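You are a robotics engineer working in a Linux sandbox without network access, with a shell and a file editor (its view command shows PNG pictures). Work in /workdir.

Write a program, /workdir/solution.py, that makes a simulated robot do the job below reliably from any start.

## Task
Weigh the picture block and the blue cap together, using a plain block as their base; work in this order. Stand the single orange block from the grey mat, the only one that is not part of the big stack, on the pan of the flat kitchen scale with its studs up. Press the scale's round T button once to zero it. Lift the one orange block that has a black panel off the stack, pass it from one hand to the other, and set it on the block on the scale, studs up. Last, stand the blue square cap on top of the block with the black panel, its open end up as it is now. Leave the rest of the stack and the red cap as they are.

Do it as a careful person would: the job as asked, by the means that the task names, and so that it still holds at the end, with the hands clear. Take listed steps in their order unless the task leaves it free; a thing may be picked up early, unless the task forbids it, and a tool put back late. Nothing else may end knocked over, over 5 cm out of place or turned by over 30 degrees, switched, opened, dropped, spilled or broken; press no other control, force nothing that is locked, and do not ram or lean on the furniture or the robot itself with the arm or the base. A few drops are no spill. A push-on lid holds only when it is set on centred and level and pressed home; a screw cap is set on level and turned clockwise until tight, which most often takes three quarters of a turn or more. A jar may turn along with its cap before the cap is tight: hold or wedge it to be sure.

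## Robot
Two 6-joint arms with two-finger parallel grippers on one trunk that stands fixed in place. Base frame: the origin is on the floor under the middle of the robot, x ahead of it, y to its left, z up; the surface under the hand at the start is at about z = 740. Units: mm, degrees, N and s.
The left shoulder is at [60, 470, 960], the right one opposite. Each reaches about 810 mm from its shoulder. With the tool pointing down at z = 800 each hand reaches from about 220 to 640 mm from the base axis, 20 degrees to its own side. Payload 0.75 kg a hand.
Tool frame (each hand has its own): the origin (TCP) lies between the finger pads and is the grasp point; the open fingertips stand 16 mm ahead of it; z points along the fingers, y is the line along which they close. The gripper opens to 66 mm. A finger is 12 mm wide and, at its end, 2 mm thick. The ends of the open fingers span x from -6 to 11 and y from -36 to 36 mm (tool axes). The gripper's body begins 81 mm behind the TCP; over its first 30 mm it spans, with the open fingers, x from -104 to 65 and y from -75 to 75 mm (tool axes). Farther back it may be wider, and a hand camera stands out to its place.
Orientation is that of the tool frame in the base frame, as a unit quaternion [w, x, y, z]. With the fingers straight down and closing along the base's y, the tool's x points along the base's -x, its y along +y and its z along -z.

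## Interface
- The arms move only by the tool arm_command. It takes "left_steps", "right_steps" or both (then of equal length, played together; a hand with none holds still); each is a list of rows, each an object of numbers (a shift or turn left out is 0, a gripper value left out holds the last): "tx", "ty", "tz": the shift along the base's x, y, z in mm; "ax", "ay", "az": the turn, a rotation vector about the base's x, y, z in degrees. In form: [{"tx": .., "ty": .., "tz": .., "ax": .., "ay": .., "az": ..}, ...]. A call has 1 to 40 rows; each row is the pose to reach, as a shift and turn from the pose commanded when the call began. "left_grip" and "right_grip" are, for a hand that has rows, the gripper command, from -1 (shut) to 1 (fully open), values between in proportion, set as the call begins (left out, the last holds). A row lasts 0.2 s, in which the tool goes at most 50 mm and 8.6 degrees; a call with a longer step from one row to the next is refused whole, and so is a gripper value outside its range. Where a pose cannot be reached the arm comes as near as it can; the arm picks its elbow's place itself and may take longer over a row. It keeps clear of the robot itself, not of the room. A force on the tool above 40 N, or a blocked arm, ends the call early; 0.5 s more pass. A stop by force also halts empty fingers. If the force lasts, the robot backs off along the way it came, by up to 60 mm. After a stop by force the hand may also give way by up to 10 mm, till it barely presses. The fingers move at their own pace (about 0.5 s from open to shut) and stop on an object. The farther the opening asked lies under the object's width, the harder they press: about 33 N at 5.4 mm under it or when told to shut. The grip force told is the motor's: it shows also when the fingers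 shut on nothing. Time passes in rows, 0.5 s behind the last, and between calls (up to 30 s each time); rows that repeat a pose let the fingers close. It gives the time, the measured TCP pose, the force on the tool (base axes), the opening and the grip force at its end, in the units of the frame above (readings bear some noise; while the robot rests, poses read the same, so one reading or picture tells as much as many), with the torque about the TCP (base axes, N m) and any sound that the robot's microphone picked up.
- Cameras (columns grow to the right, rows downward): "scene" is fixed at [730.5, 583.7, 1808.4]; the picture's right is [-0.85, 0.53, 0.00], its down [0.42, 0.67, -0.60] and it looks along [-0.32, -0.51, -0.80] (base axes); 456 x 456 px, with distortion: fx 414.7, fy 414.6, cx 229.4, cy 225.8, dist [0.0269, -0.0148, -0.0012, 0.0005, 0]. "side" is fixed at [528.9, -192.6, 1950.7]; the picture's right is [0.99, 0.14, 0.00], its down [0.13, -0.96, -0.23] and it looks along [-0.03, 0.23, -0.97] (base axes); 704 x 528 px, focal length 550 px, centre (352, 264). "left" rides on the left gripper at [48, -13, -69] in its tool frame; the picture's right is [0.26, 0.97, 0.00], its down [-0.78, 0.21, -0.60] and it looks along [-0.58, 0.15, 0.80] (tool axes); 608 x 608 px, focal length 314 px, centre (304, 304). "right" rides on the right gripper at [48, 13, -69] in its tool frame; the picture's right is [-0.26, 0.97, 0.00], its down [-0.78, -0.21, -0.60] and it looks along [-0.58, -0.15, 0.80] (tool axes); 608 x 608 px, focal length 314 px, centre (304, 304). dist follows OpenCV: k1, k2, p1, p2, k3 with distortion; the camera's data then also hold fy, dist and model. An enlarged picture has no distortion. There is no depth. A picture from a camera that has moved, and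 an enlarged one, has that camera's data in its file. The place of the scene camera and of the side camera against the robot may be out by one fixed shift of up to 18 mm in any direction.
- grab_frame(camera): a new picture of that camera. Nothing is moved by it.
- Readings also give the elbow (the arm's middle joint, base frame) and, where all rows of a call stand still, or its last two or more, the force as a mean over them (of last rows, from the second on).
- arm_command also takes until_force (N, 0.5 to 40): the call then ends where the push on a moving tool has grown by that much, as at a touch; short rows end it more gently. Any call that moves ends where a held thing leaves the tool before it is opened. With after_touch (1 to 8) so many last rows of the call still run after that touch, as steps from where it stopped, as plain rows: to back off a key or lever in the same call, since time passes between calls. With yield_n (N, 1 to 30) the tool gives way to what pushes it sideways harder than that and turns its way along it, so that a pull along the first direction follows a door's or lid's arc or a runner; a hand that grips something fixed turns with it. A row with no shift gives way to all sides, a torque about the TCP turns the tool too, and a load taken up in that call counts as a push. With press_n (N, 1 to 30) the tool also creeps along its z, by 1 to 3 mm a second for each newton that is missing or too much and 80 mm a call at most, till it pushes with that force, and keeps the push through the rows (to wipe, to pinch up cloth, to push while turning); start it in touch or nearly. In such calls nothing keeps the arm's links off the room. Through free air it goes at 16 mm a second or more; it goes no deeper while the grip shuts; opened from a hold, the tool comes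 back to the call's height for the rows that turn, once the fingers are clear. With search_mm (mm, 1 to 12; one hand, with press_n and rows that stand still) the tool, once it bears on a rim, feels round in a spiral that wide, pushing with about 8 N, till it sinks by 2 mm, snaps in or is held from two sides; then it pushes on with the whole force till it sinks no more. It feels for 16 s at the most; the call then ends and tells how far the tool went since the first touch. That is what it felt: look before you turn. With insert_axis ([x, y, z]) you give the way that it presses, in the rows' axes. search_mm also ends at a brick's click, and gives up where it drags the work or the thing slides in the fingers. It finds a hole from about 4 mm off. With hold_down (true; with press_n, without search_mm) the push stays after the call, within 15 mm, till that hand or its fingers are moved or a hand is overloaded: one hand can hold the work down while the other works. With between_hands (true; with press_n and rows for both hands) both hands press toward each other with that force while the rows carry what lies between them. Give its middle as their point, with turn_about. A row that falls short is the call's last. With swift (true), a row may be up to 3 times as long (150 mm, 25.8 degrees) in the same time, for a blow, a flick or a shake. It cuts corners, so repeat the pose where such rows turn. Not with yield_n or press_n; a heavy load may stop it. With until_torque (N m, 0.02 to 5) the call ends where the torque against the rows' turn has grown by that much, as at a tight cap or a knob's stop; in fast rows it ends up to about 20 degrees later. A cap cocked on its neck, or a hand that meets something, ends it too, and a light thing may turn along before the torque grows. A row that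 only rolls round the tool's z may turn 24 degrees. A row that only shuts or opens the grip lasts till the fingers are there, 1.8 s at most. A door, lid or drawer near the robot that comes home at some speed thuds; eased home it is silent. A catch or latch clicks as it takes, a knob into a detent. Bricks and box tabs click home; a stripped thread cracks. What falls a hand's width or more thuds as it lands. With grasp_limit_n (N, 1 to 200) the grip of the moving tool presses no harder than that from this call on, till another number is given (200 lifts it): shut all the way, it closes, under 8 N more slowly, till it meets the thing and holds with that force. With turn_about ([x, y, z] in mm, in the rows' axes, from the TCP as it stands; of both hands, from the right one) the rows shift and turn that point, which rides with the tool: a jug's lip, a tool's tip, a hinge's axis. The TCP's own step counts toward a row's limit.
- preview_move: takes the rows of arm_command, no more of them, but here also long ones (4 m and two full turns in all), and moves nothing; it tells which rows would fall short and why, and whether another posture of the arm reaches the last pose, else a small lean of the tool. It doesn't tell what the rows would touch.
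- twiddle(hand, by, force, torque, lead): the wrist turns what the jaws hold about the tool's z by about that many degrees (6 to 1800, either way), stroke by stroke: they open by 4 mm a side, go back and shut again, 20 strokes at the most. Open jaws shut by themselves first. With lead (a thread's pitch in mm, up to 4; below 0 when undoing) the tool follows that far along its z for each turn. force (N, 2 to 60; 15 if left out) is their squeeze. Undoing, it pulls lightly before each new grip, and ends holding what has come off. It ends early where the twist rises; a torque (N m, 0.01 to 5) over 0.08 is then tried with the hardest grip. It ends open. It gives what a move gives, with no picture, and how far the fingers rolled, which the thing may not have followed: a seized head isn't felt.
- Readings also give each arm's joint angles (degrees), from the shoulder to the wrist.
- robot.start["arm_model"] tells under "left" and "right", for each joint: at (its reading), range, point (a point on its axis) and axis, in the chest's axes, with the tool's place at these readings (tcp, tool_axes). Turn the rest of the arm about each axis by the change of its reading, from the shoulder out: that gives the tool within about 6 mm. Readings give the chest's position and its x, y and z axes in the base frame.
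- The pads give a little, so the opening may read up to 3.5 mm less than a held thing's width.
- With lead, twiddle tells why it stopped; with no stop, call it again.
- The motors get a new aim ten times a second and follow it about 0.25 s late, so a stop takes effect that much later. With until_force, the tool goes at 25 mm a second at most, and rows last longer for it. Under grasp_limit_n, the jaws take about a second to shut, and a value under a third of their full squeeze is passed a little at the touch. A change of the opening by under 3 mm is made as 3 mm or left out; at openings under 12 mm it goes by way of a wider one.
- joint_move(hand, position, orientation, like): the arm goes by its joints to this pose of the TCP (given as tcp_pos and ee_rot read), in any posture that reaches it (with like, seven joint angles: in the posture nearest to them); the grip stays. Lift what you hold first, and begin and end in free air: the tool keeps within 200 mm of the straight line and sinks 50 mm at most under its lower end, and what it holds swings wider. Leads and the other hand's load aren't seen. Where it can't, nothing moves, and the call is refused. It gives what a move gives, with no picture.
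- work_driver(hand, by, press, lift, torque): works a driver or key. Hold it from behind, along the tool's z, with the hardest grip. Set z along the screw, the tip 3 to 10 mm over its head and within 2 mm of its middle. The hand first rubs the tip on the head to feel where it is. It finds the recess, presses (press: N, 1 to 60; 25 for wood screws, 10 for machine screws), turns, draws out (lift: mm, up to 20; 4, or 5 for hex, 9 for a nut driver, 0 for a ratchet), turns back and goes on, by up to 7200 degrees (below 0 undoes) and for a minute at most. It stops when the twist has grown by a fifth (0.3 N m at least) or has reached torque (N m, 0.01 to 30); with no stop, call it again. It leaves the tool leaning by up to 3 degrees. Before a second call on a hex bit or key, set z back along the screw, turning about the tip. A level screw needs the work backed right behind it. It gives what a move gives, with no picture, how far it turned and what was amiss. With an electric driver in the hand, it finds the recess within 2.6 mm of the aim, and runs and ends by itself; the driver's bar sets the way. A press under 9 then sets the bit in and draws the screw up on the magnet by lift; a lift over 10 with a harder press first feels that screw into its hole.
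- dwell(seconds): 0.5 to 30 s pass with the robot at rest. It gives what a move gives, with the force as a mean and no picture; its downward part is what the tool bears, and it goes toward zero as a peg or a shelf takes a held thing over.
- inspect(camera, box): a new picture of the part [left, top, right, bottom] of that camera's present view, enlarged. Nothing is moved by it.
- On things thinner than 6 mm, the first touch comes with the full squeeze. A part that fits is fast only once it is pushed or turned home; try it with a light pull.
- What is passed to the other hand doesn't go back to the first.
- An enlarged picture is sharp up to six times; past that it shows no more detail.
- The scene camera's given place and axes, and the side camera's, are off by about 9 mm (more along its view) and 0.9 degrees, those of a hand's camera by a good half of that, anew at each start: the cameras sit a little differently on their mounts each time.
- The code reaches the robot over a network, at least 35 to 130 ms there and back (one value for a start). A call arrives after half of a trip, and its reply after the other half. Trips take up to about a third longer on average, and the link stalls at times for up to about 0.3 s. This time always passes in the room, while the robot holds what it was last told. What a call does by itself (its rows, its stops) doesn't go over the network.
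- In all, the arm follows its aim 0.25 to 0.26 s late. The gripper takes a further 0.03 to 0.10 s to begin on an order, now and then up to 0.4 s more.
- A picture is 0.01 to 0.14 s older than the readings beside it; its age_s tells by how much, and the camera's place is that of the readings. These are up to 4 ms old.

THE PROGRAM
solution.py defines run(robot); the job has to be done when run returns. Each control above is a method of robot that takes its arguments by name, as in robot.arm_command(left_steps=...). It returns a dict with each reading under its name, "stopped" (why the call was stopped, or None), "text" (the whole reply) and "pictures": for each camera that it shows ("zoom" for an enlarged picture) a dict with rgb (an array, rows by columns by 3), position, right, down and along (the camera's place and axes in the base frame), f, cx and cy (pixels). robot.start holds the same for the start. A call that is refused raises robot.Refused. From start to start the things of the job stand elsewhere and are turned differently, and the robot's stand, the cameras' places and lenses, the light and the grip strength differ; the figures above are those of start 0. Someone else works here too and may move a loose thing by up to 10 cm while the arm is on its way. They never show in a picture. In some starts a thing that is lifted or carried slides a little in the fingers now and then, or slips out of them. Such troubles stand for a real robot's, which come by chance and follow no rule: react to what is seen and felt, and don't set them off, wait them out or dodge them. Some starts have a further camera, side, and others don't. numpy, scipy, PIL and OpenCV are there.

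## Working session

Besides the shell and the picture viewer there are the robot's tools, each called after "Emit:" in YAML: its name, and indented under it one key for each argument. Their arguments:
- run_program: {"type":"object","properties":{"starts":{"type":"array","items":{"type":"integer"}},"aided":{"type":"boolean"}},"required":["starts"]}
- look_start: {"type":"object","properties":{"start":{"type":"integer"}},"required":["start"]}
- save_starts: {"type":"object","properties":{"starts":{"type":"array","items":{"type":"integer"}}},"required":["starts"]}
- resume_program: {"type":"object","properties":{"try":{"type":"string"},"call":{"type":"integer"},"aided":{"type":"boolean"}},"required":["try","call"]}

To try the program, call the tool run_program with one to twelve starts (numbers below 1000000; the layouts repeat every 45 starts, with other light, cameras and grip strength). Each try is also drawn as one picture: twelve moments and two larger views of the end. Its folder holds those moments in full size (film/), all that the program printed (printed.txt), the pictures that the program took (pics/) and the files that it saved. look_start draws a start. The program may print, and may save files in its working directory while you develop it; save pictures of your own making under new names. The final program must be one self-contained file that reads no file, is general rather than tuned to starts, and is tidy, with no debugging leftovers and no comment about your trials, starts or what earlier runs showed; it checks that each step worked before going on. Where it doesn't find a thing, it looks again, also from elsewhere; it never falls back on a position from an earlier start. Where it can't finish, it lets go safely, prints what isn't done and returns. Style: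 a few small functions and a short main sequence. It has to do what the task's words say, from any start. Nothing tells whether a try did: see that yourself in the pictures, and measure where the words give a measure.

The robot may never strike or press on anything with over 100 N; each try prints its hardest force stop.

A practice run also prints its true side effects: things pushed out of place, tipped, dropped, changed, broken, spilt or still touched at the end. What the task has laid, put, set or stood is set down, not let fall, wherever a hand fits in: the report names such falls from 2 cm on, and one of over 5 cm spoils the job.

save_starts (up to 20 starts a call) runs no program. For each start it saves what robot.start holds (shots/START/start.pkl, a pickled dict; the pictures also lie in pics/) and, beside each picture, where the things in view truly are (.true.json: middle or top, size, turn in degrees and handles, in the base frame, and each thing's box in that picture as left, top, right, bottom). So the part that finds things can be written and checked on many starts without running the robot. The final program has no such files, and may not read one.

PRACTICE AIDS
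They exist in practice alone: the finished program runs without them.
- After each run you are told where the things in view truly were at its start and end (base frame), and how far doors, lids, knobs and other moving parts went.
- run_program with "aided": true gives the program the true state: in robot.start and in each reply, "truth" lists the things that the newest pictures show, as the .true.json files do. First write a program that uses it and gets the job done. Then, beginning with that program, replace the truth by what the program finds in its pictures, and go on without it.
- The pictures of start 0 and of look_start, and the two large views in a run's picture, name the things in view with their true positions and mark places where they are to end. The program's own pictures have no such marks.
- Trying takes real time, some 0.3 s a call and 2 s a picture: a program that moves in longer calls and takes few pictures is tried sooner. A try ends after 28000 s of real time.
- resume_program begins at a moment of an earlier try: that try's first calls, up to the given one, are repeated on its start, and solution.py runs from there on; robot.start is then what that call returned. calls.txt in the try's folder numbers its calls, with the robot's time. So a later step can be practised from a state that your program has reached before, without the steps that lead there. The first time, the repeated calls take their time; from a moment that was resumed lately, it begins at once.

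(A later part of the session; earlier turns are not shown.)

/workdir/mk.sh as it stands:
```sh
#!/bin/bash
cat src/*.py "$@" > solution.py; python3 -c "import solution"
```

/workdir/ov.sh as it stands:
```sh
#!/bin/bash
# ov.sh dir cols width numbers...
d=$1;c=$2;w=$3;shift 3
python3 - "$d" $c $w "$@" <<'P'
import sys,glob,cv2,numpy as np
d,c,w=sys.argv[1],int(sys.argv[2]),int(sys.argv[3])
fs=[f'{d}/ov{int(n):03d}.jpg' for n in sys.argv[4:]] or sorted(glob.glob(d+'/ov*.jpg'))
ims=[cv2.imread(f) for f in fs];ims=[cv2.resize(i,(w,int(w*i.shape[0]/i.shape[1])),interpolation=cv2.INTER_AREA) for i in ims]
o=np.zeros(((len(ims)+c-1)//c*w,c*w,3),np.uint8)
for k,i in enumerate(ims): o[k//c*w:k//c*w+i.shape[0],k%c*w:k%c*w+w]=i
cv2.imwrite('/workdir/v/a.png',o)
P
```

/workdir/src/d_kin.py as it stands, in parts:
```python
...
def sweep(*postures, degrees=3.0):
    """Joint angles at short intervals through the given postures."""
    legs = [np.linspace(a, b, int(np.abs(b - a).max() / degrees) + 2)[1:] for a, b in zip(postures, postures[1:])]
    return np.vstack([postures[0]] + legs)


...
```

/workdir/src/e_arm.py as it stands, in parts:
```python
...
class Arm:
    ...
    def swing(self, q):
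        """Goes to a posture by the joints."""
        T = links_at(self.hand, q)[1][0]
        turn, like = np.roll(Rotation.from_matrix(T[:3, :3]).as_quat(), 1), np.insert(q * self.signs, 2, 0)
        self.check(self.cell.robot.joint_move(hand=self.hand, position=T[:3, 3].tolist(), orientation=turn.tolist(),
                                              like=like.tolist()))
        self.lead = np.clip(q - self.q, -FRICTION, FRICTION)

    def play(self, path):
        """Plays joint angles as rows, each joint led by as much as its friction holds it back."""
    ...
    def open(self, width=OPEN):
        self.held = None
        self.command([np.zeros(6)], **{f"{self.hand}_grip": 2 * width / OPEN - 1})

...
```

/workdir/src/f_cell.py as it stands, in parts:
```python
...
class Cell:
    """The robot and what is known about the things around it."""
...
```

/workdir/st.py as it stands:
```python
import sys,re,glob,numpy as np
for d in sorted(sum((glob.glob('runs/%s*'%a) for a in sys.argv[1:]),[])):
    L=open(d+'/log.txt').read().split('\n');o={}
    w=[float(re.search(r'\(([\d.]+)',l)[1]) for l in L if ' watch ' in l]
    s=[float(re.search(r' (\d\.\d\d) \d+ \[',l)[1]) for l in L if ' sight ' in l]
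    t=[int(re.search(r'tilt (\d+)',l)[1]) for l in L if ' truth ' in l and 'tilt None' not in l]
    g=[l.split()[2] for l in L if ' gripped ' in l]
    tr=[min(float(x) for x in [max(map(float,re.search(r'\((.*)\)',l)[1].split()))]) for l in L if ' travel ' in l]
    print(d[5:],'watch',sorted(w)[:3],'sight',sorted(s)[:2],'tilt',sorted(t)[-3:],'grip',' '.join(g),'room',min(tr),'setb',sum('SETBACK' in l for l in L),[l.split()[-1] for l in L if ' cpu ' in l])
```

```bash
cd /workdir && cut -c1-260 runs/026_start12/log.txt; python3 st.py 026
```

```text
  0.0 travel left (35 35 35 35) 35
  1.9 travel right (35 35 35 35) 35
  3.3 travel left (35 35 35 35) 35
 16.6 travel left (35 35 35 35) 35
 20.1 travel right (35 35 35 35) 35
 21.8 travel right (35 35 35 35) 35
 24.3 map #4 plain block ((0.99 483) (0.82 355) (0.84 316) (0.77 288) (0.88 413)) ([ 659.5 -218.2  740.4] [740.7 271.  898.9] [ 299.5 -278.7  739.6] [306.4 263.4 738.8] [295.3  43.4 740.9])
 24.3 STEP stand_base
 24.3 plan plain block 3.04 right [  3.2  41.3  55.3  45.4  81.5 -90.9] [323.5  56.  758.9] False
 24.3 travel right (35 35 35 35) 35
 32.4 sight #5 plain block 1.00 95 [-6.  -8.6 -2.5 -1.5 -2.2  4.2]
 35.5 sight #6 plain block 0.96 73 [ 0.8 -1.3 -1.1  0.6 -0.1  0. ]
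 43.2 gripped 51.20 33.00 [ 1.   0.2 -0.3  0.2  0.1 -0.1] [1.3 0.  0.  0.2 0.1 0.1]
 45.7 carry 0.87 [ 11.4  49.1  50.   46.5  72.5 -82.6] [ 75.   30.8  79.7 -44.2  39.   68.7] 16.87
 63.6 witness 1.92 [ -5.8  41.1  87.4 -63.   98.5 -46.2]
 63.6 travel left (35 35 35 35) 35
 67.0 locate plain block (0.96)
 67.0 watch #9 plain block (0.96 0.91) [ 16.2 -14.7   4.5  -1.   -3.2  -2.2] 6.59
 67.0 truth plain block (346.00 46.00 895.00) 37.00 tilt 6 | est [340.3  38.2 895.3] -53.52 6.59
 69.4 locate plain block (0.96)
 69.4 watch #12 plain block (0.96 0.88) [ 0.6  1.1  0.  -0.1  0.1  0.2] 0.21
 69.4 truth plain block (329.00 65.00 846.00) 40.00 tilt 0 | est [324.3  58.  847.3] -50.16 0.21
 71.7 down [ 2.   0.3 -0.5  0.1 -0.6  0.6] (-0.30 -8.50 6.50)
 71.7 locate plain block (0.85)
 71.7 watch #15 plain block (0.85 0.73) [-0.4  0.3 -0.5 -0.2  0.2  0.1] 0.36
 71.7 truth plain block (330.00 64.00 821.00) 40.00 tilt 0 | est [324.8  56.6 821.4] -50.04 0.36
 75.3 locate plain block (0.87)
 75.3 watch #18 plain block (0.87 0.78) [ 1.6  0.2 -0.3 -0.  -0.  -0.1] 0.01
 75.3 truth plain block (330.00 64.00 821.00) 40.00 tilt 0 | est [326.8  56.8 822. ] -50.18 0.01
 75.3 travel left (35 35 35 35) 35
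 79.2 travel right (35 35 35 35) 35
 82.3 locate plain block (0.87)
 82.3 watch #20 plain block (0.87 0.82) [ 0.2  0.1 -0.4 -0.  -0.  -0. ] 0.01
 82.3 truth plain block (330.00 64.00 821.00) 40.00 tilt 0 | est [327.   56.9 821.6] -50.18 0.01
 82.3 STEP zero_scale
 82.3 plan 30.59 [ 51.7  16.3 109.2  44.5  49.1 -65.9]
 84.6 travel right (35 35 35 35) 35
 87.4 sight #21 scale 0.32 43 [ 8.  -1.3 -1.3 -1.1 -4.2  0.3]
 87.4 SETBACK the scale is not where it was ((block (330.00 64.00 821.00) 40.00 0) (star block (744.00 283.00 962.00) -93.00 0) (cap marker (306.00 -272.00 787.00) 85.00 0) (scale (298.00 50.00 749.00) -90.00 0) (cap marker (308.00 270.00 787.00) -90.00 0))
 88.7 travel right (35 35 35 35) 35
 91.5 locate plain block (0.94)
 91.5 locate picture block (0.74 0.74)
 91.5 locate blue cap (0.82)
 91.5 locate red cap (0.73 0.73)
 91.5 locate scale (0.74 0.74)
 91.5 map #23 plain block ((0.94 291) (0.74 195) (0.82 204) (0.74 184) (0.74 181)) ([326.1  56.8 757.8] [740.6 271.1 898.7] [ 299.1 -278.8  738.4] [305.9 263.7 738.2] [295.9  43.4 740.7])
 91.5 STEP stand_base
 91.5 STEP zero_scale
 91.5 plan 23.68 [ 51.6  16.5 109.   44.5  49.3 -66.1]
 96.6 travel right (35 35 35 35) 35
 99.4 sight #24 scale 0.25 34 [ 7.8 -3.2 -1.6 -0.5 -4.1 -0. ]
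 99.4 SETBACK the scale is not where it was ((block (330.00 64.00 821.00) 40.00 0) (star block (744.00 283.00 962.00) -93.00 0) (cap marker (306.00 -272.00 787.00) 85.00 0) (scale (298.00 50.00 749.00) -90.00 0) (cap marker (308.00 270.00 787.00) -90.00 0))
100.8 travel right (35 35 35 35) 35
103.6 locate plain block (0.94)
103.6 locate picture block (0.74 0.74 0.74 0.74)
103.6 locate blue cap (0.83)
103.6 locate red cap (0.74 0.73 0.74 0.73)
103.6 locate scale (0.73 0.73 0.73 0.73)
103.6 map #26 plain block ((0.94 290) (0.74 195) (0.83 205) (0.75 185) (0.73 181)) ([326.   56.8 757.6] [740.6 271.2 898.6] [ 298.7 -279.1  737.5] [305.7 263.8 737.6] [295.9  43.3 740.5])
103.6 STEP stand_base
103.6 STEP zero_scale
103.6 plan 25.71 [  51.6   16.5  109.  -135.5  -49.3  113.9]
109.0 travel right (35 35 35 35) 35
114.4 sight #27 scale 0.84 108 [ 3.5  2.3 -4.1  0.1 -4.9  2.9]
117.6 sight #28 scale 0.96 74 [ 0.  -0.8 -1.8  0.3 -0.2 -0.2]
121.1 press [-0.5  1.1  6.2  0.2  0.2  0.3] (-6.60 -10.50 5.80) False
121.9 press [-0.3  1.3  4.1  0.2  0.2  0.3] (-4.40 -6.80 6.80) False
122.6 press [-0.4  1.1  0.7  0.3  0.2  0.2] (-4.20 -6.80 6.40) False
123.4 press [-0.4  1.5 -1.2  0.3  0.2  0.3] (-3.80 -8.00 8.50) True
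126.5 sight #29 scale 0.88 106 [-0.6  0.  -0.7  0.2  0.   0.1]
126.5 travel right (35 35 35 35) 35
133.2 STEP pass_picture
133.2 plan picture block 6.83 left [-28.1   7.8 102.4 -94.  -23.4 -94.5] [540. -30. 790.] False
133.2 travel left (35 35 35 35) 35
141.3 sight #30 picture block 0.99 115 [-1.1 -2.2 -4.  -2.3  0.1  0.2]
145.2 sight #31 picture block 0.94 84 [-2.9 -0.6 -0.4 -0.1 -0.4 -0. ]
150.0 gripped 51.40 32.50 [-0.9 -0.5 -0.6  0.2  0.  -0.3] [-0.2 -0.1 -0.5  0.   0.1  0.1]
152.7 carry 2.24 [ -27.7   27.9   69.8 -120.2  -27.1  -62.9] [-32.1  42.4  81.  -98.   39.6 -59.2] 0.69
157.6 lost picture block [ 700.2   38.2 1028.4] 0.00 51.40 stopped (left hand): the held thing left the tool; the commanded pose is now the measured one (: thud
stopped (left hand): the held thing left the tool; the commanded pose is now the measured one)
157.6 SETBACK the picture block slipped out of the left hand ((block (330.00 64.00 821.00) 40.00 0) (star block (706.00 -33.00 790.00) 89.00 90) (cap marker (306.00 -272.00 787.00) 85.00 0) (block (743.00 283.00 860.00) -93.00 0) (block (747.00 387.00 962.00) 
158.8 travel left (35 35 35 35) 35
162.3 locate plain block (0.94)
162.3 locate picture block (0.00 0.00 0.00 0.00 0.00 0.00)
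162.3 locate blue cap (0.83)
162.3 locate red cap (0.73 0.73 0.72 0.73 0.73 0.73)
162.3 locate scale (0.74 0.74 0.74 0.74 0.74 0.74)
162.3 locate picture block (0.00 0.00 0.00 0.00 0.00 0.00)
162.3 map #33 plain block ((0.92 173) (0.33 80) (0.83 205) (0.74 183) (0.84 129)) ([325.6  56.9 757.6] [333.1  61.3 884.6] [ 298.5 -279.2  736.7] [305.5 263.9 737.1] [295.9  43.4 740.6])
162.3 STEP stand_base
162.3 STEP zero_scale
162.3 STEP pass_picture
162.3 plan picture block 10.38 left [-71.1 -35.6 146.4  88.5  20.2  83.9] [470.  50. 790.] False
162.3 travel left (35 35 35 35) 35
182.8 sight #34 picture block 0.07 11 [-4.8  2.4 -2.9  1.4  4.2 -1.3]
182.8 SETBACK the picture block is not where it was ((block (330.00 64.00 821.00) 40.00 0) (star block (706.00 -33.00 790.00) 89.00 90) (cap marker (306.00 -272.00 787.00) 85.00 0) (cap marker (308.00 270.00 787.00) -90.00 0) (scale (298.00 50.00 749.00) -90.0
183.8 travel left (35 35 35 35) 35
187.0 locate plain block (0.92)
187.0 locate picture block (0.33 0.00 0.00 0.33 0.00 0.00)
187.0 locate blue cap (0.83)
187.0 locate red cap (0.75)
187.0 locate scale (0.74 0.74 0.74 0.74 0.74 0.74)
187.0 locate picture block (0.53 0.00 0.00 0.53 0.00 0.00)
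187.0 map #36 plain block ((0.92 173) (0.33 80) (0.83 206) (0.75 187) (0.84 129)) ([325.6  56.9 757.6] [333.1  61.3 884.6] [ 298.3 -279.4  736. ] [305.5 263.9 736.6] [296.   43.4 740.6])
187.0 STEP stand_base
187.0 STEP zero_scale
187.0 STEP pass_picture
187.0 plan picture block 12.36 left [-71.1 -35.6 146.4 -91.5 -20.1 -96.1] [470.  50. 790.] False
187.0 travel left (35 35 35 35) 35
210.5 sight #37 picture block 0.06 10 [-4.8  3.1 -3.7  1.7  4.8 -1.3]
210.5 SETBACK the picture block is not where it was ((block (330.00 64.00 821.00) 40.00 0) (star block (706.00 -33.00 790.00) 89.00 90) (cap marker (306.00 -272.00 787.00) 85.00 0) (cap marker (308.00 270.00 787.00) -90.00 0) (scale (298.00 50.00 749.00) -90.0
211.4 travel left (35 35 35 35) 35
216.3 locate plain block (0.92)
216.3 locate picture block (0.33 0.33 0.00 0.33 0.33 0.00)
216.3 locate blue cap (0.83)
216.3 locate red cap (0.75)
216.3 locate scale (0.74 0.74 0.74 0.74 0.74 0.74)
216.3 locate picture block (0.53 0.53 0.00 0.53 0.53 0.00)
216.3 map #39 plain block ((0.92 173) (0.33 80) (0.83 206) (0.76 188) (0.84 129)) ([325.6  56.9 757.5] [333.1  61.3 884.6] [ 298.1 -279.5  735.4] [305.3 264.  736.2] [295.9  43.4 740.7])
216.3 STEP stand_base
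216.3 STEP zero_scale
216.3 STEP pass_picture
216.3 plan picture block 10.35 left [-71.1 -35.6 146.4 -91.4 -20.1 -96.1] [540. -30. 790.] False
216.3 travel left (35 35 35 35) 35
239.0 sight #40 picture block 0.06 10 [-4.   1.7 -5.2  2.   4.2 -2. ]
239.0 SETBACK the picture block is not where it was ((block (330.00 64.00 821.00) 40.00 0) (star block (706.00 -33.00 790.00) 89.00 90) (cap marker (306.00 -272.00 787.00) 85.00 0) (cap marker (308.00 270.00 787.00) -90.00 0) (scale (298.00 50.00 749.00) -90.0
239.0 CRASH Traceback (most recent call last):
  File "solution.py", line 1462, in run
    undone[0](cell)
    ~~~~~~~~~^^^^^^
  File "solution.py", line 1408, in pass_picture
    take(cell, offer, thing, *[cell.stack] * int(gap(thing.T, cell.stack.T)[0] < 20))
    ~~~~^^^^^^^^^^^^^^^^^^^^^^^^^^^^^^^^^^^^^^^^^^^^^^^^^^^^^^^^^^^^^^^^^^^^^^^^^^^^^
  File "solution.py", line 1239, in take
    reach(cell, plan, [thing, *landmarks])
    ~~~~~^^^^^^^^^^^^^^^^^^^^^^^^^^^^^^^^^
  File "solution.py", line 1231, in reach
    sight(cell, arm, things, span)
    ~~~~~^^^^^^^^^^^^^^^^^^^^^^^^^
  File "solution.py", line 918, in sight
    raise Setback(f"the {things[0].name} is not where it was")
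<run_path>.Setback: the picture block is not where it was

During handling of the above exception, another exception occurred:

Traceback (most recent call last):
  File "solution.py", line 1510, in run
    try: _run(robot)
         ~~~~^^^^^^^
  File "solution.py", line 1466, in run
    note("SETBACK", setback, true_brief(cell.robot))
    ~~~~^^^^^^^^^^^^^^^^^^^^^^^^^^^^^^^^^^^^^^^^^^^^
  File "solution.py", line 1519, in note
    if 'slipped' not in _seen[-1] and _seen.count(_seen[-1])>=3: raise Enough()
                                                                 ^^^^^^^^^^^^^^
<run_path>.Enough

239.0 cpu 86.99
026_start1 watch [0.72, 0.76, 0.77] sight [0.79, 0.83] tilt [2, 3, 3] grip 52.20 51.40 52.20 7.40 room 35.0 setb 0 ['38.37']
026_start12 watch [0.85, 0.87, 0.87] sight [0.06, 0.06] tilt [0, 0, 6] grip 51.20 51.40 room 35.0 setb 7 ['86.99']
026_start17 watch [0.85, 0.87, 0.88] sight [0.62, 0.91] tilt [3, 3, 3] grip 51.00 51.50 51.60 7.20 room 35.0 setb 0 ['32.57']
026_start18 watch [0.84, 0.84, 0.85] sight [0.7, 0.83] tilt [5, 5, 6] grip 52.00 51.40 52.00 7.20 room 35.0 setb 0 ['36.19']
026_start19 watch [0.73, 0.73, 0.86] sight [0.73, 0.88] tilt [2, 4, 4] grip 52.30 51.50 51.50 51.90 7.00 7.00 room 35.0 setb 1 ['54.50']
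026_start3 watch [0.77, 0.8, 0.85] sight [0.69, 0.89] tilt [3, 4, 5] grip 50.70 51.50 51.90 7.20 room 35.0 setb 0 ['31.74']
```

View /workdir/runs/026_start12/film.png

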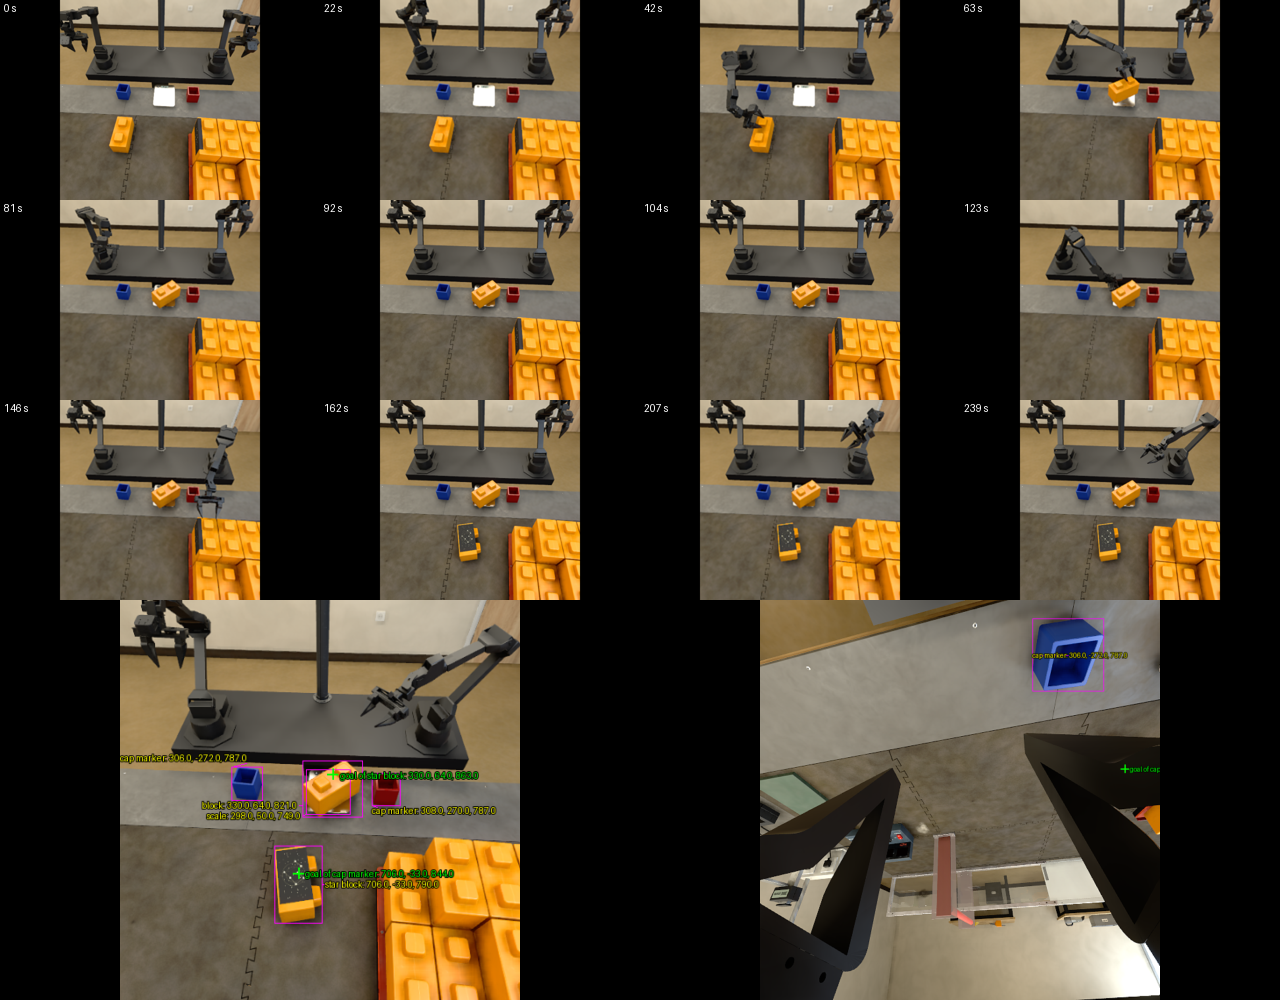

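```bash
cd /workdir && ls runs/026_start12 | head -20; ls runs/026_start12/film; awk '{print}' runs/026_start12/calls.txt | sed -n 100,122p | cut -c1-250; grep -h " lost " runs/*/log.txt | cut -c1-170; ./ov.sh runs/026_start12 3 500 21 24 27 23 30 31
```

```text
calls.txt
film
film.png
log.txt
ov001.jpg
ov002.jpg
ov003.jpg
ov004.jpg
ov005.jpg
ov006.jpg
ov007.jpg
ov008.jpg
ov009.jpg
ov010.jpg
ov011.jpg
ov012.jpg
ov013.jpg
ov014.jpg
ov015.jpg
ov016.jpg
00_0s.png
01_22s.png
02_42s.png
03_63s.png
04_81s.png
05_92s.png
06_104s.png
07_123s.png
08_146s.png
09_162s.png
10_207s.png
11_239s.png
100 126.5 s grab_frame
101 128.4 s joint_move
102 130.2 s joint_move
103 132.0 s joint_move
104 133.2 s arm_command
105 138.1 s joint_move
106 139.7 s joint_move
107 141.3 s joint_move
108 141.3 s grab_frame
109 142.9 s arm_command
110 143.6 s arm_command
111 144.4 s arm_command
112 145.2 s arm_command
113 145.3 s grab_frame
114 146.2 s arm_command
115 147.0 s arm_command
116 148.6 s arm_command
117 150.0 s arm_command
118 151.4 s arm_command
119 152.7 s arm_command
120 156.0 s arm_command
121 157.6 s joint_move
122 157.6 s grab_frame
417.8 lost plain block [ 685.8 -205.6  787.2] 0.00 51.80 stopped in row 1 (right hand): the held thing left the tool; the commanded pose is now the measured one ()
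157.6 lost picture block [ 700.2   38.2 1028.4] 0.00 51.40 stopped (left hand): the held thing left the tool; the commanded pose is now the measured one (: thud
 47.4 lost plain block [ 633.1 -185.8  822.5] 0.00 52.30 stopped in row 5 (right hand): the held thing left the tool; the commanded pose is now the measured one ()
```

View /workdir/v/a.png

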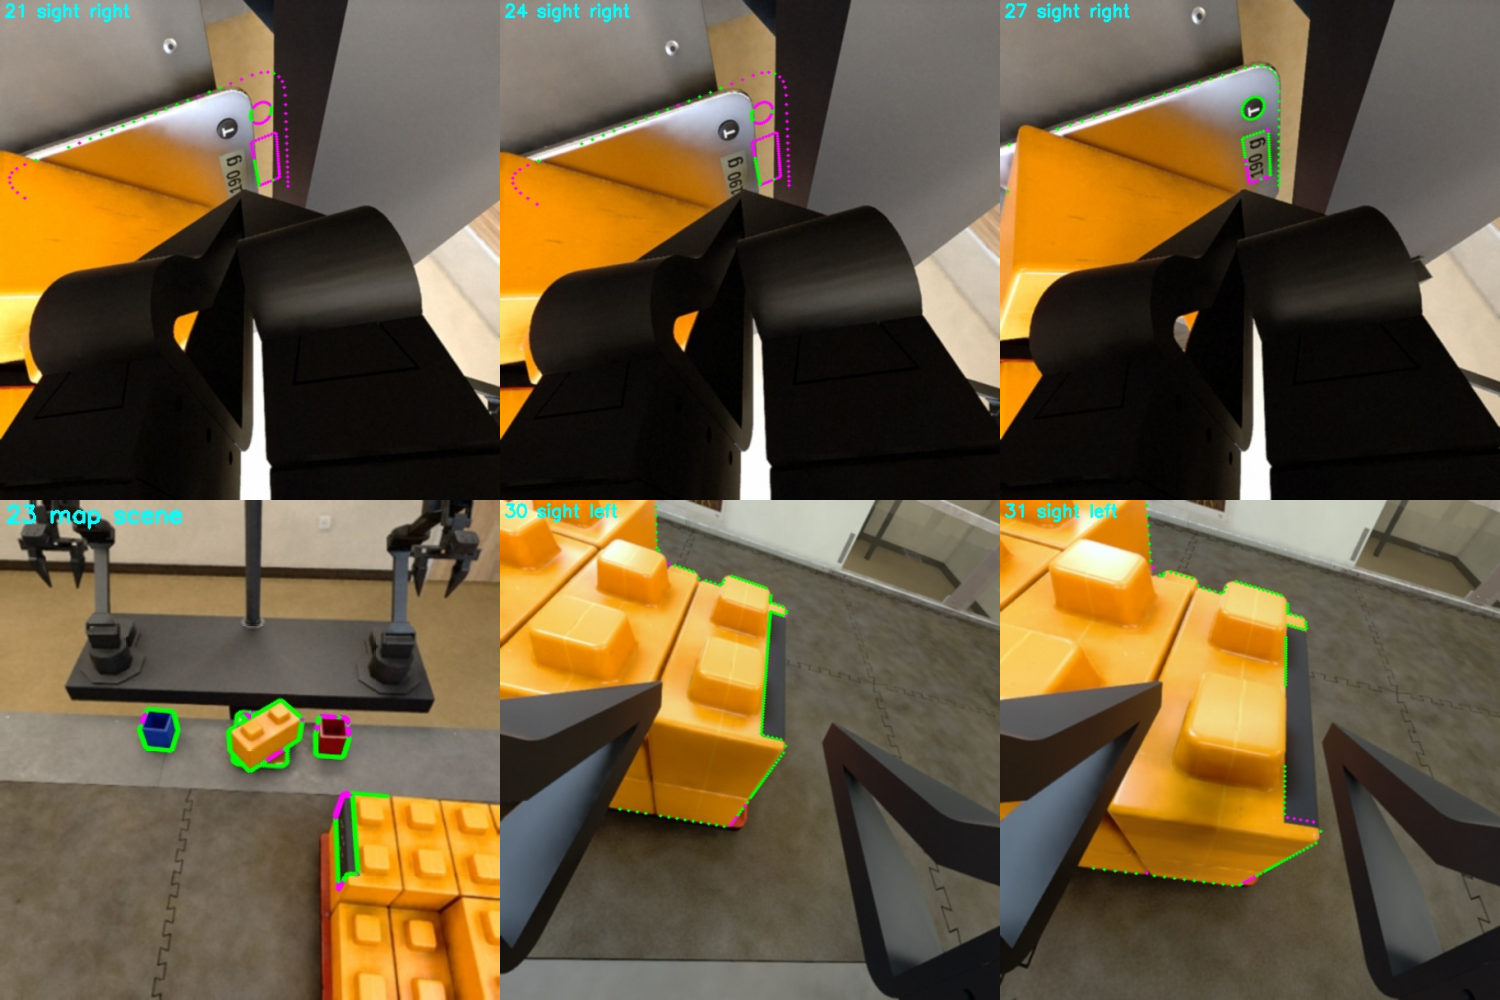

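```bash
cd /workdir && cat > solution.py <<'E'
def run(robot):
    s=robot.start
    print({k:s[k] for k in s if k.startswith('left') or k=='time'})
    r=robot.grab_frame(camera='side')
    print([t for t in r['truth'] if 'star' in t['name']])
    robot.grab_frame(camera='left')
    robot.inspect(camera='scene',box=[100,150,300,350])
E
```

```text
(no output)
```

Emit:
resume_program:
  try: "026_start12"
  call: 120
  aided: true

```text
start 12: the program ran to its end; ended at 156 s after 3 calls; force stops 0; side effects: star blockf2 is still touched; picture: runs/027_start12/film.png
truly, at the start (base frame, mm): block middle [666.0, -207.0, 803.0], turned 88.0 degrees; scale pan top [316.0, 50.0, 758.0], turned -90.0 degrees; star block middle [744.0, 283.0, 962.0], turned -93.0 degrees; cap marker middle [306.0, -272.0, 787.0], turned 85.0 degrees; cap marker middle [308.0, 270.0, 787.0], turned -90.0 degrees
truly, at the end (base frame, mm): block middle [330.0, 64.0, 821.0], turned 40.0 degrees; scale tare button middle [212.0, -5.0, 759.0], slid to -0.0 (shut 0.0, open 2.0); star block middle [743.0, 153.0, 1082.0], turned -108.0 degrees; cap marker middle [306.0, -272.0, 787.0], turned 85.0 degrees; block middle [747.0, 387.0, 962.0], turned -93.0 degrees; block middle [743.0, 283.0, 860.0], turned -93.0 degrees; block middle [748.0, 385.0, 860.0], turned -93.0 degrees; block middle [752.0, 489.0, 962.0], turned -93.0 degrees; block middle [948.0, 273.0, 860.0], turned -93.0 degrees; block middle [752.0, 489.0, 860.0], turned -93.0 degrees; block middle [953.0, 377.0, 860.0], turned -93.0 degrees; block middle [957.0, 479.0, 962.0], turned -93.0 degrees
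truly, parts that move: scale tare button slides from 0 (shut) to 2 (open) mm: -0 at the start, -0 to -0 on the way, -0 at the end
{'time': 156.0, 'left_tcp_pos': [679.3, 170.3, 1122.5], 'left_ee_rot': [0.094, 0.755, -0.138, 0.634], 'left_wrist_force': [-13.3, 8.7, 4.0], 'left_moment': [0.04, 0.25, 0.31], 'left_gripper_width': 51.4, 'left_grasp_force': 32.9, 'left_joint angles': [28.6, 28.6, 0.0, 68.5, 109.0, -10.1, 70.6], 'left_elbow': [231.9, 376.0, 1194.8], "left joints allow a turn about the tool's z of": [250.0, -110.0]}
[{'name': 'star block', 'centre': [743.0, 153.0, 1081.0], 'size': [101.0, 203.0, 127.0], 'yaw': -108.0, 'tilt': 10, 'foot_top_z': [1000.0, 1162.0]}]
```

```bash
cd /workdir && cat > x10.py <<'E'
def run(robot):
    class P:
        def __getattr__(s,k): return getattr(robot,k)
    p=P();p.start=dict(robot.start);p.start['pictures']={h:robot.grab_frame(camera=h)['pictures'][h] for h in('left','right')}
    cell=Cell(p);CELL[0]=cell;arm=cell.left
    def star():
        return [(t['centre'],t['yaw'],t['tilt']) for t in robot.grab_frame(camera='side')['truth'] if 'star' in t['name']]
    q0=arm.q;print(q0,star())
    a=np.array([-27.7,27.9,69.8,-120.2,-27.1,-62.9]);b=np.array([-32.1,42.4,81.,-98.,39.6,-59.2])
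    for k in range(3):
        for q in (q0+(-2,1,1,10,25,0),q0):
            try: arm.swing(q)
            except Exception as e: print(e)
            print(cell.readings['time'],arm.q,arm.width,star())
E
./mk.sh x_dev.py x10.py
```

```text
(no output)
```

Emit:
resume_program:
  try: "026_start12"
  call: 120
  aided: true

```text
start 12: the program ran to its end; ended at 164 s after 15 calls; force stops 0; side effects: star blockf2 is still touched; picture: runs/028_start12/film.png
truly, at the start (base frame, mm): block middle [666.0, -207.0, 803.0], turned 88.0 degrees; scale pan top [316.0, 50.0, 758.0], turned -90.0 degrees; star block middle [744.0, 283.0, 962.0], turned -93.0 degrees; cap marker middle [306.0, -272.0, 787.0], turned 85.0 degrees; cap marker middle [308.0, 270.0, 787.0], turned -90.0 degrees
truly, at the end (base frame, mm): block middle [330.0, 64.0, 821.0], turned 40.0 degrees; star block middle [743.0, 153.0, 1047.0], turned -108.0 degrees; cap marker middle [306.0, -272.0, 787.0], turned 85.0 degrees; block middle [747.0, 387.0, 962.0], turned -93.0 degrees; block middle [743.0, 283.0, 860.0], turned -93.0 degrees; block middle [748.0, 385.0, 860.0], turned -93.0 degrees; block middle [752.0, 489.0, 962.0], turned -93.0 degrees; block middle [948.0, 273.0, 860.0], turned -93.0 degrees; block middle [752.0, 489.0, 860.0], turned -93.0 degrees; block middle [953.0, 377.0, 860.0], turned -93.0 degrees; block middle [957.0, 479.0, 962.0], turned -93.0 degrees; block middle [757.0, 592.0, 962.0], turned -93.0 degrees
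[ -28.6   28.6   68.5 -109.   -10.2  -70.6] [([743.0, 153.0, 1082.0], -108.0, 10)]
157.8 [-30.5  30.2  69.6 -99.8  14.5 -70. ] 51.7 [([683.0, 36.0, 1078.0], -135.0, 14)]
159.1 [ -28.7   30.3   69.6 -108.3   -9.9  -71.3] 51.7 [([744.0, 151.0, 1049.0], -109.0, 7)]
160.4 [-30.6  30.3  69.7 -99.3  14.2 -70.2] 51.7 [([682.0, 35.0, 1075.0], -135.0, 14)]
161.7 [ -28.6   30.3   69.7 -108.6   -9.8  -70.8] 51.7 [([743.0, 153.0, 1047.0], -108.0, 7)]
163.0 [-30.6  30.3  69.7 -99.4  14.3 -70.2] 51.7 [([682.0, 35.0, 1075.0], -135.0, 14)]
164.3 [ -28.7   30.4   69.6 -109.2  -10.4  -70.3] 51.7 [([743.0, 153.0, 1047.0], -108.0, 6)]
```

```bash
cd /workdir && cat > solution.py <<'E'
def run(robot):
    s=robot.start
    print({k:s[k] for k in s if k.startswith('left') or k in('time','text')})
E
```

```text
(no output)
```

Emit:
resume_program:
  try: "026_start12"
  call: 121
  aided: true

```text
start 12: the program ran to its end; ended at 157 s after 0 calls; force stops 0; side effects: star blockf2 is still touched; star blockf2 does not stay where it was left; picture: runs/029_start12/film.png
truly, at the start (base frame, mm): block middle [666.0, -207.0, 803.0], turned 88.0 degrees; scale pan top [316.0, 50.0, 758.0], turned -90.0 degrees; star block middle [744.0, 283.0, 962.0], turned -93.0 degrees; cap marker middle [306.0, -272.0, 787.0], turned 85.0 degrees; cap marker middle [308.0, 270.0, 787.0], turned -90.0 degrees
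truly, at the end (base frame, mm): block middle [330.0, 64.0, 821.0], turned 40.0 degrees; star block middle [694.0, 53.0, 1089.0], turned -131.0 degrees; cap marker middle [306.0, -272.0, 787.0], turned 85.0 degrees; block middle [743.0, 283.0, 860.0], turned -93.0 degrees; block middle [747.0, 387.0, 962.0], turned -93.0 degrees; block middle [748.0, 385.0, 860.0], turned -93.0 degrees; block middle [752.0, 489.0, 962.0], turned -93.0 degrees; block middle [948.0, 273.0, 860.0], turned -93.0 degrees
{'text': 'time: 157.2\nleft_tcp_pos: [639.6, 92.0, 1125.3]\nleft_ee_rot: [0.207, 0.694, -0.288, 0.626]\nleft_wrist_force: [-1.6, 0.5, 2.1]\nleft_moment: [0.04, 0.12, 0.24]\nleft_gripper_width: 51.7\nleft_grasp_force: 32.9\nleft_joint angles: [30.0, 29.4, 0.0, 68.5, 92.4, 10.7, 81.9]\nleft_elbow: [231.9, 370.0, 1191.8]\nright_tcp_pos: [167.9, -470.2, 1201.6]\nright_ee_rot: [0.169, 0.002, 0.986, 0.0]\nright_wrist_force: [2.2, 1.2, 1.1]\nright_moment: [-0.02, -0.04, -0.06]\nright_gripper_width: 65.9\nright_grasp_force: 0.0\nright_joint angles: [0.3, -49.7, 0.0, 100.3, -0.2, 110.0, 0.3]\nright_elbow: [-129.9, -470.9, 1198.8]\nchest position: [-0.2, 0.2, 959.8]\nchest axes: [[1.0, 0.0, 0.0], [0.0, 1.0, 0.0], [0.0, 0.0, 1.0]]', 'time': 157.2, 'left_tcp_pos': [639.6, 92.0, 1125.3], 'left_ee_rot': [0.207, 0.694, -0.288, 0.626], 'left_wrist_force': [-1.6, 0.5, 2.1], 'left_moment': [0.04, 0.12, 0.24], 'left_gripper_width': 51.7, 'left_grasp_force': 32.9, 'left_joint angles': [30.0, 29.4, 0.0, 68.5, 92.4, 10.7, 81.9], 'left_elbow': [231.9, 370.0, 1191.8]}
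```

```bash
cd /workdir && cat > solution.py <<'E'
def run(robot):
    for k in range(4):
        r=robot.grab_frame(camera='side')
        print([(t['centre'],t['yaw'],t['tilt']) for t in r['truth'] if 'star' in t['name']])
        r=robot.dwell(seconds=0.5)
        print(r['time'],r['left_gripper_width'],r['left_grasp_force'],r['left_tcp_pos'],r['stopped'])
E
```

```text
(no output)
```

Emit:
resume_program:
  try: "026_start12"
  call: 121
  aided: true

```text
start 12: the program ran to its end; ended at 162 s after 8 calls; force stops 0; side effects: star blockf2 is still touched; star blockf2 does not stay where it was left; picture: runs/030_start12/film.png
truly, at the start (base frame, mm): block middle [666.0, -207.0, 803.0], turned 88.0 degrees; scale pan top [316.0, 50.0, 758.0], turned -90.0 degrees; star block middle [744.0, 283.0, 962.0], turned -93.0 degrees; cap marker middle [306.0, -272.0, 787.0], turned 85.0 degrees; cap marker middle [308.0, 270.0, 787.0], turned -90.0 degrees
truly, at the end (base frame, mm): block middle [330.0, 64.0, 821.0], turned 40.0 degrees; star block middle [693.0, 53.0, 1085.0], turned -131.0 degrees; cap marker middle [306.0, -272.0, 787.0], turned 85.0 degrees; block middle [743.0, 283.0, 860.0], turned -93.0 degrees; block middle [747.0, 387.0, 962.0], turned -93.0 degrees; block middle [748.0, 385.0, 860.0], turned -93.0 degrees; block middle [752.0, 489.0, 962.0], turned -93.0 degrees; block middle [948.0, 273.0, 860.0], turned -93.0 degrees
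[([694.0, 53.0, 1089.0], -131.0, 13)]
158.2 51.7 32.3 [639.3, 91.7, 1123.7] None
[([694.0, 53.0, 1087.0], -131.0, 13)]
159.3 51.7 33.2 [639.3, 91.6, 1123.2] None
[([694.0, 53.0, 1087.0], -131.0, 13)]
160.4 51.7 33.3 [639.2, 91.5, 1122.9] None
[([693.0, 53.0, 1086.0], -131.0, 12)]
161.6 51.7 32.7 [639.2, 91.4, 1122.5] None
```

```bash
cd /workdir && cat > x10.py <<'E'
def run(robot):
    class P:
        def __getattr__(s,k): return getattr(robot,k)
    p=P();p.start=dict(robot.start);p.start['pictures']={h:robot.grab_frame(camera=h)['pictures'][h] for h in('left','right')}
    cell=Cell(p);CELL[0]=cell;arm=cell.left
    def star():
        return [(t['centre'],t['yaw'],t['tilt']) for t in robot.grab_frame(camera='side')['truth'] if 'star' in t['name']]
    q0=arm.q;q1=np.array([-30,29.4,68.5,-92.4,10.7,-81.9]);w=[]
    for k in range(40):
        for q in (q1,q0):
            try: arm.swing(q)
            except Exception as e: print(k,e,w);return
            w.append(arm.width)
        if k%8==0: print(cell.readings['time'],arm.width,star())
    print(w)
E
./mk.sh x_dev.py x10.py
```

```text
(no output)
```

Emit:
resume_program:
  try: "026_start12"
  call: 120
  aided: true

```text
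start 12: the program ran to its end; ended at 158 s after 3 calls; force stops 0; side effects: none; picture: runs/031_start12/film.png
truly, at the start (base frame, mm): block middle [666.0, -207.0, 803.0], turned 88.0 degrees; scale pan top [316.0, 50.0, 758.0], turned -90.0 degrees; star block middle [744.0, 283.0, 962.0], turned -93.0 degrees; cap marker middle [306.0, -272.0, 787.0], turned 85.0 degrees; cap marker middle [308.0, 270.0, 787.0], turned -90.0 degrees
truly, at the end (base frame, mm): block middle [330.0, 64.0, 821.0], turned 40.0 degrees; star block middle [689.0, 26.0, 803.0], turned -141.0 degrees; cap marker middle [306.0, -272.0, 787.0], turned 85.0 degrees; block middle [743.0, 283.0, 860.0], turned -93.0 degrees; block middle [747.0, 387.0, 962.0], turned -93.0 degrees; block middle [748.0, 385.0, 860.0], turned -93.0 degrees; block middle [752.0, 489.0, 962.0], turned -93.0 degrees; block middle [948.0, 273.0, 860.0], turned -93.0 degrees
0 the left arm was stopped: stopped (left hand): the held thing left the tool; the commanded pose is now the measured one []
```

Emit:
resume_program:
  try: "026_start12"
  call: 120
  aided: true

```text
start 12: the program ran to its end; ended at 179 s after 24 calls; force stops 0; side effects: none; picture: runs/032_start12/film.png
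truly, at the start (base frame, mm): block middle [666.0, -207.0, 803.0], turned 88.0 degrees; scale pan top [316.0, 50.0, 758.0], turned -90.0 degrees; star block middle [744.0, 283.0, 962.0], turned -93.0 degrees; cap marker middle [306.0, -272.0, 787.0], turned 85.0 degrees; cap marker middle [308.0, 270.0, 787.0], turned -90.0 degrees
truly, at the end (base frame, mm): block middle [330.0, 64.0, 821.0], turned 40.0 degrees; star block middle [683.0, 31.0, 803.0], turned -144.0 degrees; cap marker middle [306.0, -272.0, 787.0], turned 85.0 degrees; block middle [743.0, 283.0, 860.0], turned -93.0 degrees; block middle [747.0, 387.0, 962.0], turned -93.0 degrees; block middle [748.0, 385.0, 860.0], turned -93.0 degrees; block middle [948.0, 273.0, 860.0], turned -93.0 degrees; block middle [752.0, 489.0, 962.0], turned -93.0 degrees
158.8 51.7 [([745.0, 151.0, 1058.0], -108.0, 8)]
177.5 51.2 [([741.0, 152.0, 1048.0], -109.0, 1)]
9 the left arm was stopped: stopped (left hand): the held thing left the tool; the commanded pose is now the measured one [51.7, 51.7, 51.7, 51.7, 51.7, 51.7, 51.7, 51.7, 51.7, 51.7, 51.9, 51.9, 51.9, 51.9, 51.9, 51.2, 51.2, 51.2, 42.2]
```

```bash
cd /workdir && cat > x10.py <<'E'
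def run(robot):
    class P:
        def __getattr__(s,k): return getattr(robot,k)
    p=P();p.start=dict(robot.start);p.start['pictures']={h:robot.grab_frame(camera=h)['pictures'][h] for h in('left','right')}
    cell=Cell(p);CELL[0]=cell;arm=cell.left
    def star():
        return [(t['centre'],t['yaw'],t['tilt']) for t in robot.grab_frame(camera='side')['truth'] if 'star' in t['name']]
    q0=arm.q;q1=q0+(-12,0,0,0,-10,0);w=[]
    for k in range(16):
        for q in (q1,q0):
            try: arm.play(sweep(arm.q,q,degrees=2.5))
            except Exception as e: print(k,e,w);return
            w.append(arm.width)
        if k%4==0: print(cell.readings['time'],arm.width,star())
    print(w)
    w=[]
    for k in range(30):
        for q in (q1,q0):
            try: arm.swing(q)
            except Exception as e: print(k,e,w);return
            w.append(arm.width)
        if k%6==0: print(cell.readings['time'],arm.width,star())
    print(w)
E
./mk.sh x_dev.py x10.py
```

```text
(no output)
```

Emit:
resume_program:
  try: "026_start12"
  call: 120
  aided: true

```text
start 12: the program ran to its end; ended at 268 s after 103 calls; force stops 0; side effects: star blockf2 is still touched; picture: runs/033_start12/film.png
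truly, at the start (base frame, mm): block middle [666.0, -207.0, 803.0], turned 88.0 degrees; scale pan top [316.0, 50.0, 758.0], turned -90.0 degrees; star block middle [744.0, 283.0, 962.0], turned -93.0 degrees; cap marker middle [306.0, -272.0, 787.0], turned 85.0 degrees; cap marker middle [308.0, 270.0, 787.0], turned -90.0 degrees
truly, at the end (base frame, mm): block middle [330.0, 64.0, 821.0], turned 40.0 degrees; star block middle [724.0, 159.0, 1023.0], turned -108.0 degrees; cap marker middle [306.0, -272.0, 787.0], turned 85.0 degrees; block middle [747.0, 387.0, 962.0], turned -93.0 degrees; block middle [743.0, 283.0, 860.0], turned -93.0 degrees; block middle [748.0, 385.0, 860.0], turned -93.0 degrees; block middle [752.0, 489.0, 962.0], turned -93.0 degrees; block middle [948.0, 273.0, 860.0], turned -93.0 degrees; block middle [752.0, 489.0, 860.0], turned -93.0 degrees; block middle [953.0, 377.0, 860.0], turned -93.0 degrees; block middle [957.0, 479.0, 962.0], turned -93.0 degrees; block middle [757.0, 592.0, 962.0], turned -93.0 degrees
159.7 51.4 [([744.0, 155.0, 1076.0], -108.0, 9)]
172.6 50.8 [([741.0, 158.0, 1081.0], -108.0, 4)]
185.1 50.0 [([736.0, 155.0, 1068.0], -109.0, 1)]
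198.2 48.9 [([734.0, 158.0, 1063.0], -109.0, 4)]
[51.4, 51.4, 51.4, 51.4, 51.4, 51.4, 51.4, 50.8, 50.8, 50.8, 50.8, 50.8, 50.8, 50.8, 50.0, 50.0, 50.0, 50.0, 48.9, 48.9, 48.9, 48.9, 48.9, 48.9, 48.9, 48.9, 48.9, 48.9, 48.9, 48.9, 48.9, 47.5]
209.5 47.5 [([731.0, 158.0, 1042.0], -108.0, 7)]
222.4 44.7 [([728.0, 159.0, 1030.0], -108.0, 10)]
234.3 44.7 [([726.0, 159.0, 1027.0], -108.0, 11)]
246.1 44.7 [([725.0, 160.0, 1025.0], -108.0, 12)]
257.9 44.7 [([725.0, 160.0, 1024.0], -108.0, 12)]
[47.5, 47.5, 47.5, 46.2, 46.2, 46.2, 46.2, 44.7, 44.7, 44.7, 44.7, 44.7, 44.7, 44.7, 44.7, 44.7, 44.7, 44.7, 44.7, 44.7, 44.7, 44.7, 44.7, 44.7, 44.7, 44.7, 44.7, 44.7, 44.7, 44.7, 44.7, 44.7, 44.7, 44.7, 44.7, 44.7, 44.7, 44.7, 44.7, 44.7, 44.7, 44.7, 44.7, 44.7, 44.7, 44.7, 44.7, 44.7, 44.7, 44.7, 44.7, 44.7, 44.7, 44.7, 44.7, 44.7, 44.7, 44.7, 44.7, 44.7]
```

```bash
cd /workdir && python3 - <<'E'
import glob,re
for d in sorted(glob.glob('runs/02[2346]_*')):
    L=open(d+'/log.txt').read().split('\n');name=''
    for l in L:
        if ' plan ' in l: name=' '.join(l.split()[2:4])+' '+l.split()[5]
        if ' carry ' in l:
            a,b=[list(map(float,x.split())) for x in re.findall(r'\[(.*?)\]',l)]
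            if a[4]*b[4]<0: print(d[5:],name,l[6:])
E
```

```text
022_start2 plain block right carry 1.86 [  7.8  24.7 105.7 129.   15.   41.1] [ 71.3  38.9  75.7 108.  -35.9  89. ] 0.02
022_start2 picture block right carry 2.23 [ 23.9  26.1 109.  105.3  34.6  52.6] [ 71.6  29.6  71.9 121.6 -39.9  74.3] 0.51
022_start20 plain block right carry 1.62 [-10.   42.3  73.5  70.3  54.7  78.4] [ 66.9  35.7  81.8 104.4 -39.3  98.4] 0.77
022_start20 picture block right carry 2.38 [  21.    27.1   88.7 -106.5  -34.   -92.5] [  67.6   26.8   75.3  -60.1   47.8 -101.2] 0.46
022_start24 plain block right carry 2.68 [   4.5   40.5   75.2 -119.5  -68.1 -108.2] [  71.1   46.2   60.7  -55.5   40.5 -107.9] 1.10
022_start24 picture block right carry 2.64 [22.1 27.9 85.3 67.1 37.5 91.9] [ 63.   23.8  78.6 129.9 -33.2  61.2] 1.11
022_start25 plain block right carry 1.86 [  14.8   33.8   89.6  -86.5  -26.2 -107.6] [ 73.4  35.6  86.2 -72.9  61.2 -65.7] 0.41
022_start4 picture block left carry 3.05 [-39.3  31.1  63.8  62.3  40.  109.3] [-36.6  33.2  98.5  68.6 -37.1 132.3] 1.13
022_start5 picture block left carry 2.09 [-33.1  32.7  61.7  58.7  31.5 120.5] [-37.5  18.1  91.7  97.1 -37.2 102.2] 0.51
022_start6 picture block left carry 2.69 [-35.9  24.2  75.3  68.5  33.9 103.2] [-37.1  32.  101.7  65.2 -39.1 135.9] 1.21
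023_start0 picture block left carry 2.37 [ -30.    32.8   61.2 -125.8  -33.8  -65.3] [-36.   20.2  88.1 -75.4  35.3 -95.3] 1.23
023_start25 plain block right carry 1.91 [14.7 34.1 88.9 89.6 22.7 76.2] [ 73.4  35.4  86.6 110.5 -63.7 112.9] 1.16
023_start6 picture block left carry 2.74 [ -35.9   24.    75.  -112.9  -35.   -76.2] [ -37.3   31.5  102.  -115.4   37.7  -44.1] 0.12
023_start7 plain block right carry 2.22 [ 48.4  37.3  91.4 -81.3  67.  -53.6] [  53.6   46.5   68.8  -83.8  -23.7 -104. ] 0.12
023_start7 picture block left carry 2.20 [ -27.6   28.    69.8 -118.3  -27.   -65.5] [ -38.5   23.8   99.5 -102.7   35.4  -58.1] 0.18
023_start8 picture block left carry 2.36 [-33.3  32.6  61.4  59.1  31.  118.9] [-31.8  40.   86.3  79.9 -43.4 126.2] 1.44
023_start9 picture block left carry 2.55 [ -41.8   31.7   64.2 -110.7  -39.1  -74.9] [ -33.4   40.9   85.2 -103.9   41.8  -53.1] 1.17
024_start0 picture block left carry 3.42 [ -30.1   32.7   60.5 -127.8  -34.6  -63. ] [-31.9  35.9  77.6 -81.9  37.6 -85.3] 0.13
024_start10 picture block left carry 2.12 [-22.9  13.3  92.5  70.1  19.6 100.2] [-31.4  41.7  82.1  84.8 -41.7 113.7] 1.24
024_start11 picture block left carry 2.16 [ -30.1   18.3   85.7 -105.8  -28.   -80.2] [ -36.9   25.3   97.1 -100.7   35.3  -60.1] 1.10
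024_start13 picture block left carry 2.57 [-30.6  33.1  60.3  54.3  33.7 117.2] [-43.3  29.8  72.5 113.7 -29.8  73.4] 1.02
024_start14 picture block left carry 2.09 [ -35.2   24.4   75.4 -112.1  -33.3  -70.8] [-33.   42.   82.2 -99.1  39.3 -55.2] 1.15
024_start15 picture block left carry 2.81 [-28.6  28.6  68.4  60.7  27.3 119.2] [-32.8  41.6  82.9  79.8 -40.5 126.4] 0.84
024_start16 picture block right carry 4.07 [34.9 31.9 95.2 98.  24.3 62.1] [ 72.   42.1  47.4 133.3 -48.4  53.8] 1.30
024_start9 picture block left carry 2.59 [-41.4  31.4  64.4  68.8  38.8 105.5] [-33.5  40.9  85.1  75.9 -41.6 126.9] 1.14
026_start1 plain block right carry 3.14 [   3.4   46.    65.3 -113.4  -43.5  -87. ] [  69.8   46.    62.2  -59.5   30.1 -105.9] 0.30
026_start1 picture block left carry 1.77 [ -31.3   18.6   84.7 -104.5  -30.   -80.5] [ -24.4   33.9   98.2 -103.1   47.5  -46.4] 0.12
026_start12 picture block left carry 2.24 [ -27.7   27.9   69.8 -120.2  -27.1  -62.9] [-32.1  42.4  81.  -98.   39.6 -59.2] 0.69
026_start17 picture block left carry 2.49 [-40.6  31.2  64.8  67.1  38.5 109.8] [-32.5  42.   82.8  78.3 -40.9 127. ] 0.80
026_start18 picture block left carry 3.02 [-27.   26.9  71.8  58.3  25.6 117.1] [-31.   41.8  82.3  84.  -41.6 119.2] 1.08
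026_start19 picture block right carry 2.64 [ 25.9  24.7 108.6 101.3  31.5  55.7] [ 70.2  33.   63.8 128.5 -43.5  63.3] 0.02
026_start3 picture block left carry 2.23 [-34.8  24.1  75.9  67.   34.   99.6] [-32.4  43.3  79.2  83.6 -38.5 111.7] 1.37
```

```bash
cd /workdir && cat > x10.py <<'E'
def run(robot):
    class P:
        def __getattr__(s,k): return getattr(robot,k)
    p=P();p.start=dict(robot.start);p.start['pictures']={h:robot.grab_frame(camera=h)['pictures'][h] for h in('left','right')}
    cell=Cell(p);CELL[0]=cell;arm=cell.left
    def star():
        return [(t['centre'],t['yaw'],t['tilt']) for t in robot.grab_frame(camera='side')['truth'] if 'star' in t['name']]
    q0=arm.q;q1=np.array([-30,29.4,68.5,-92.4,10.7,-81.9]);w=[]
    for k in range(16):
        for q in (q1,q0):
            t=cell.readings['time']
            try: arm.swing(q)
            except Exception as e: print(k,e,w,cell.readings['text'][:420]);return
            w.append('%.1f/%.1f'%(cell.readings['time']-t,arm.width))
    print(*w)
E
./mk.sh x_dev.py x10.py
```

```text
(no output)
```

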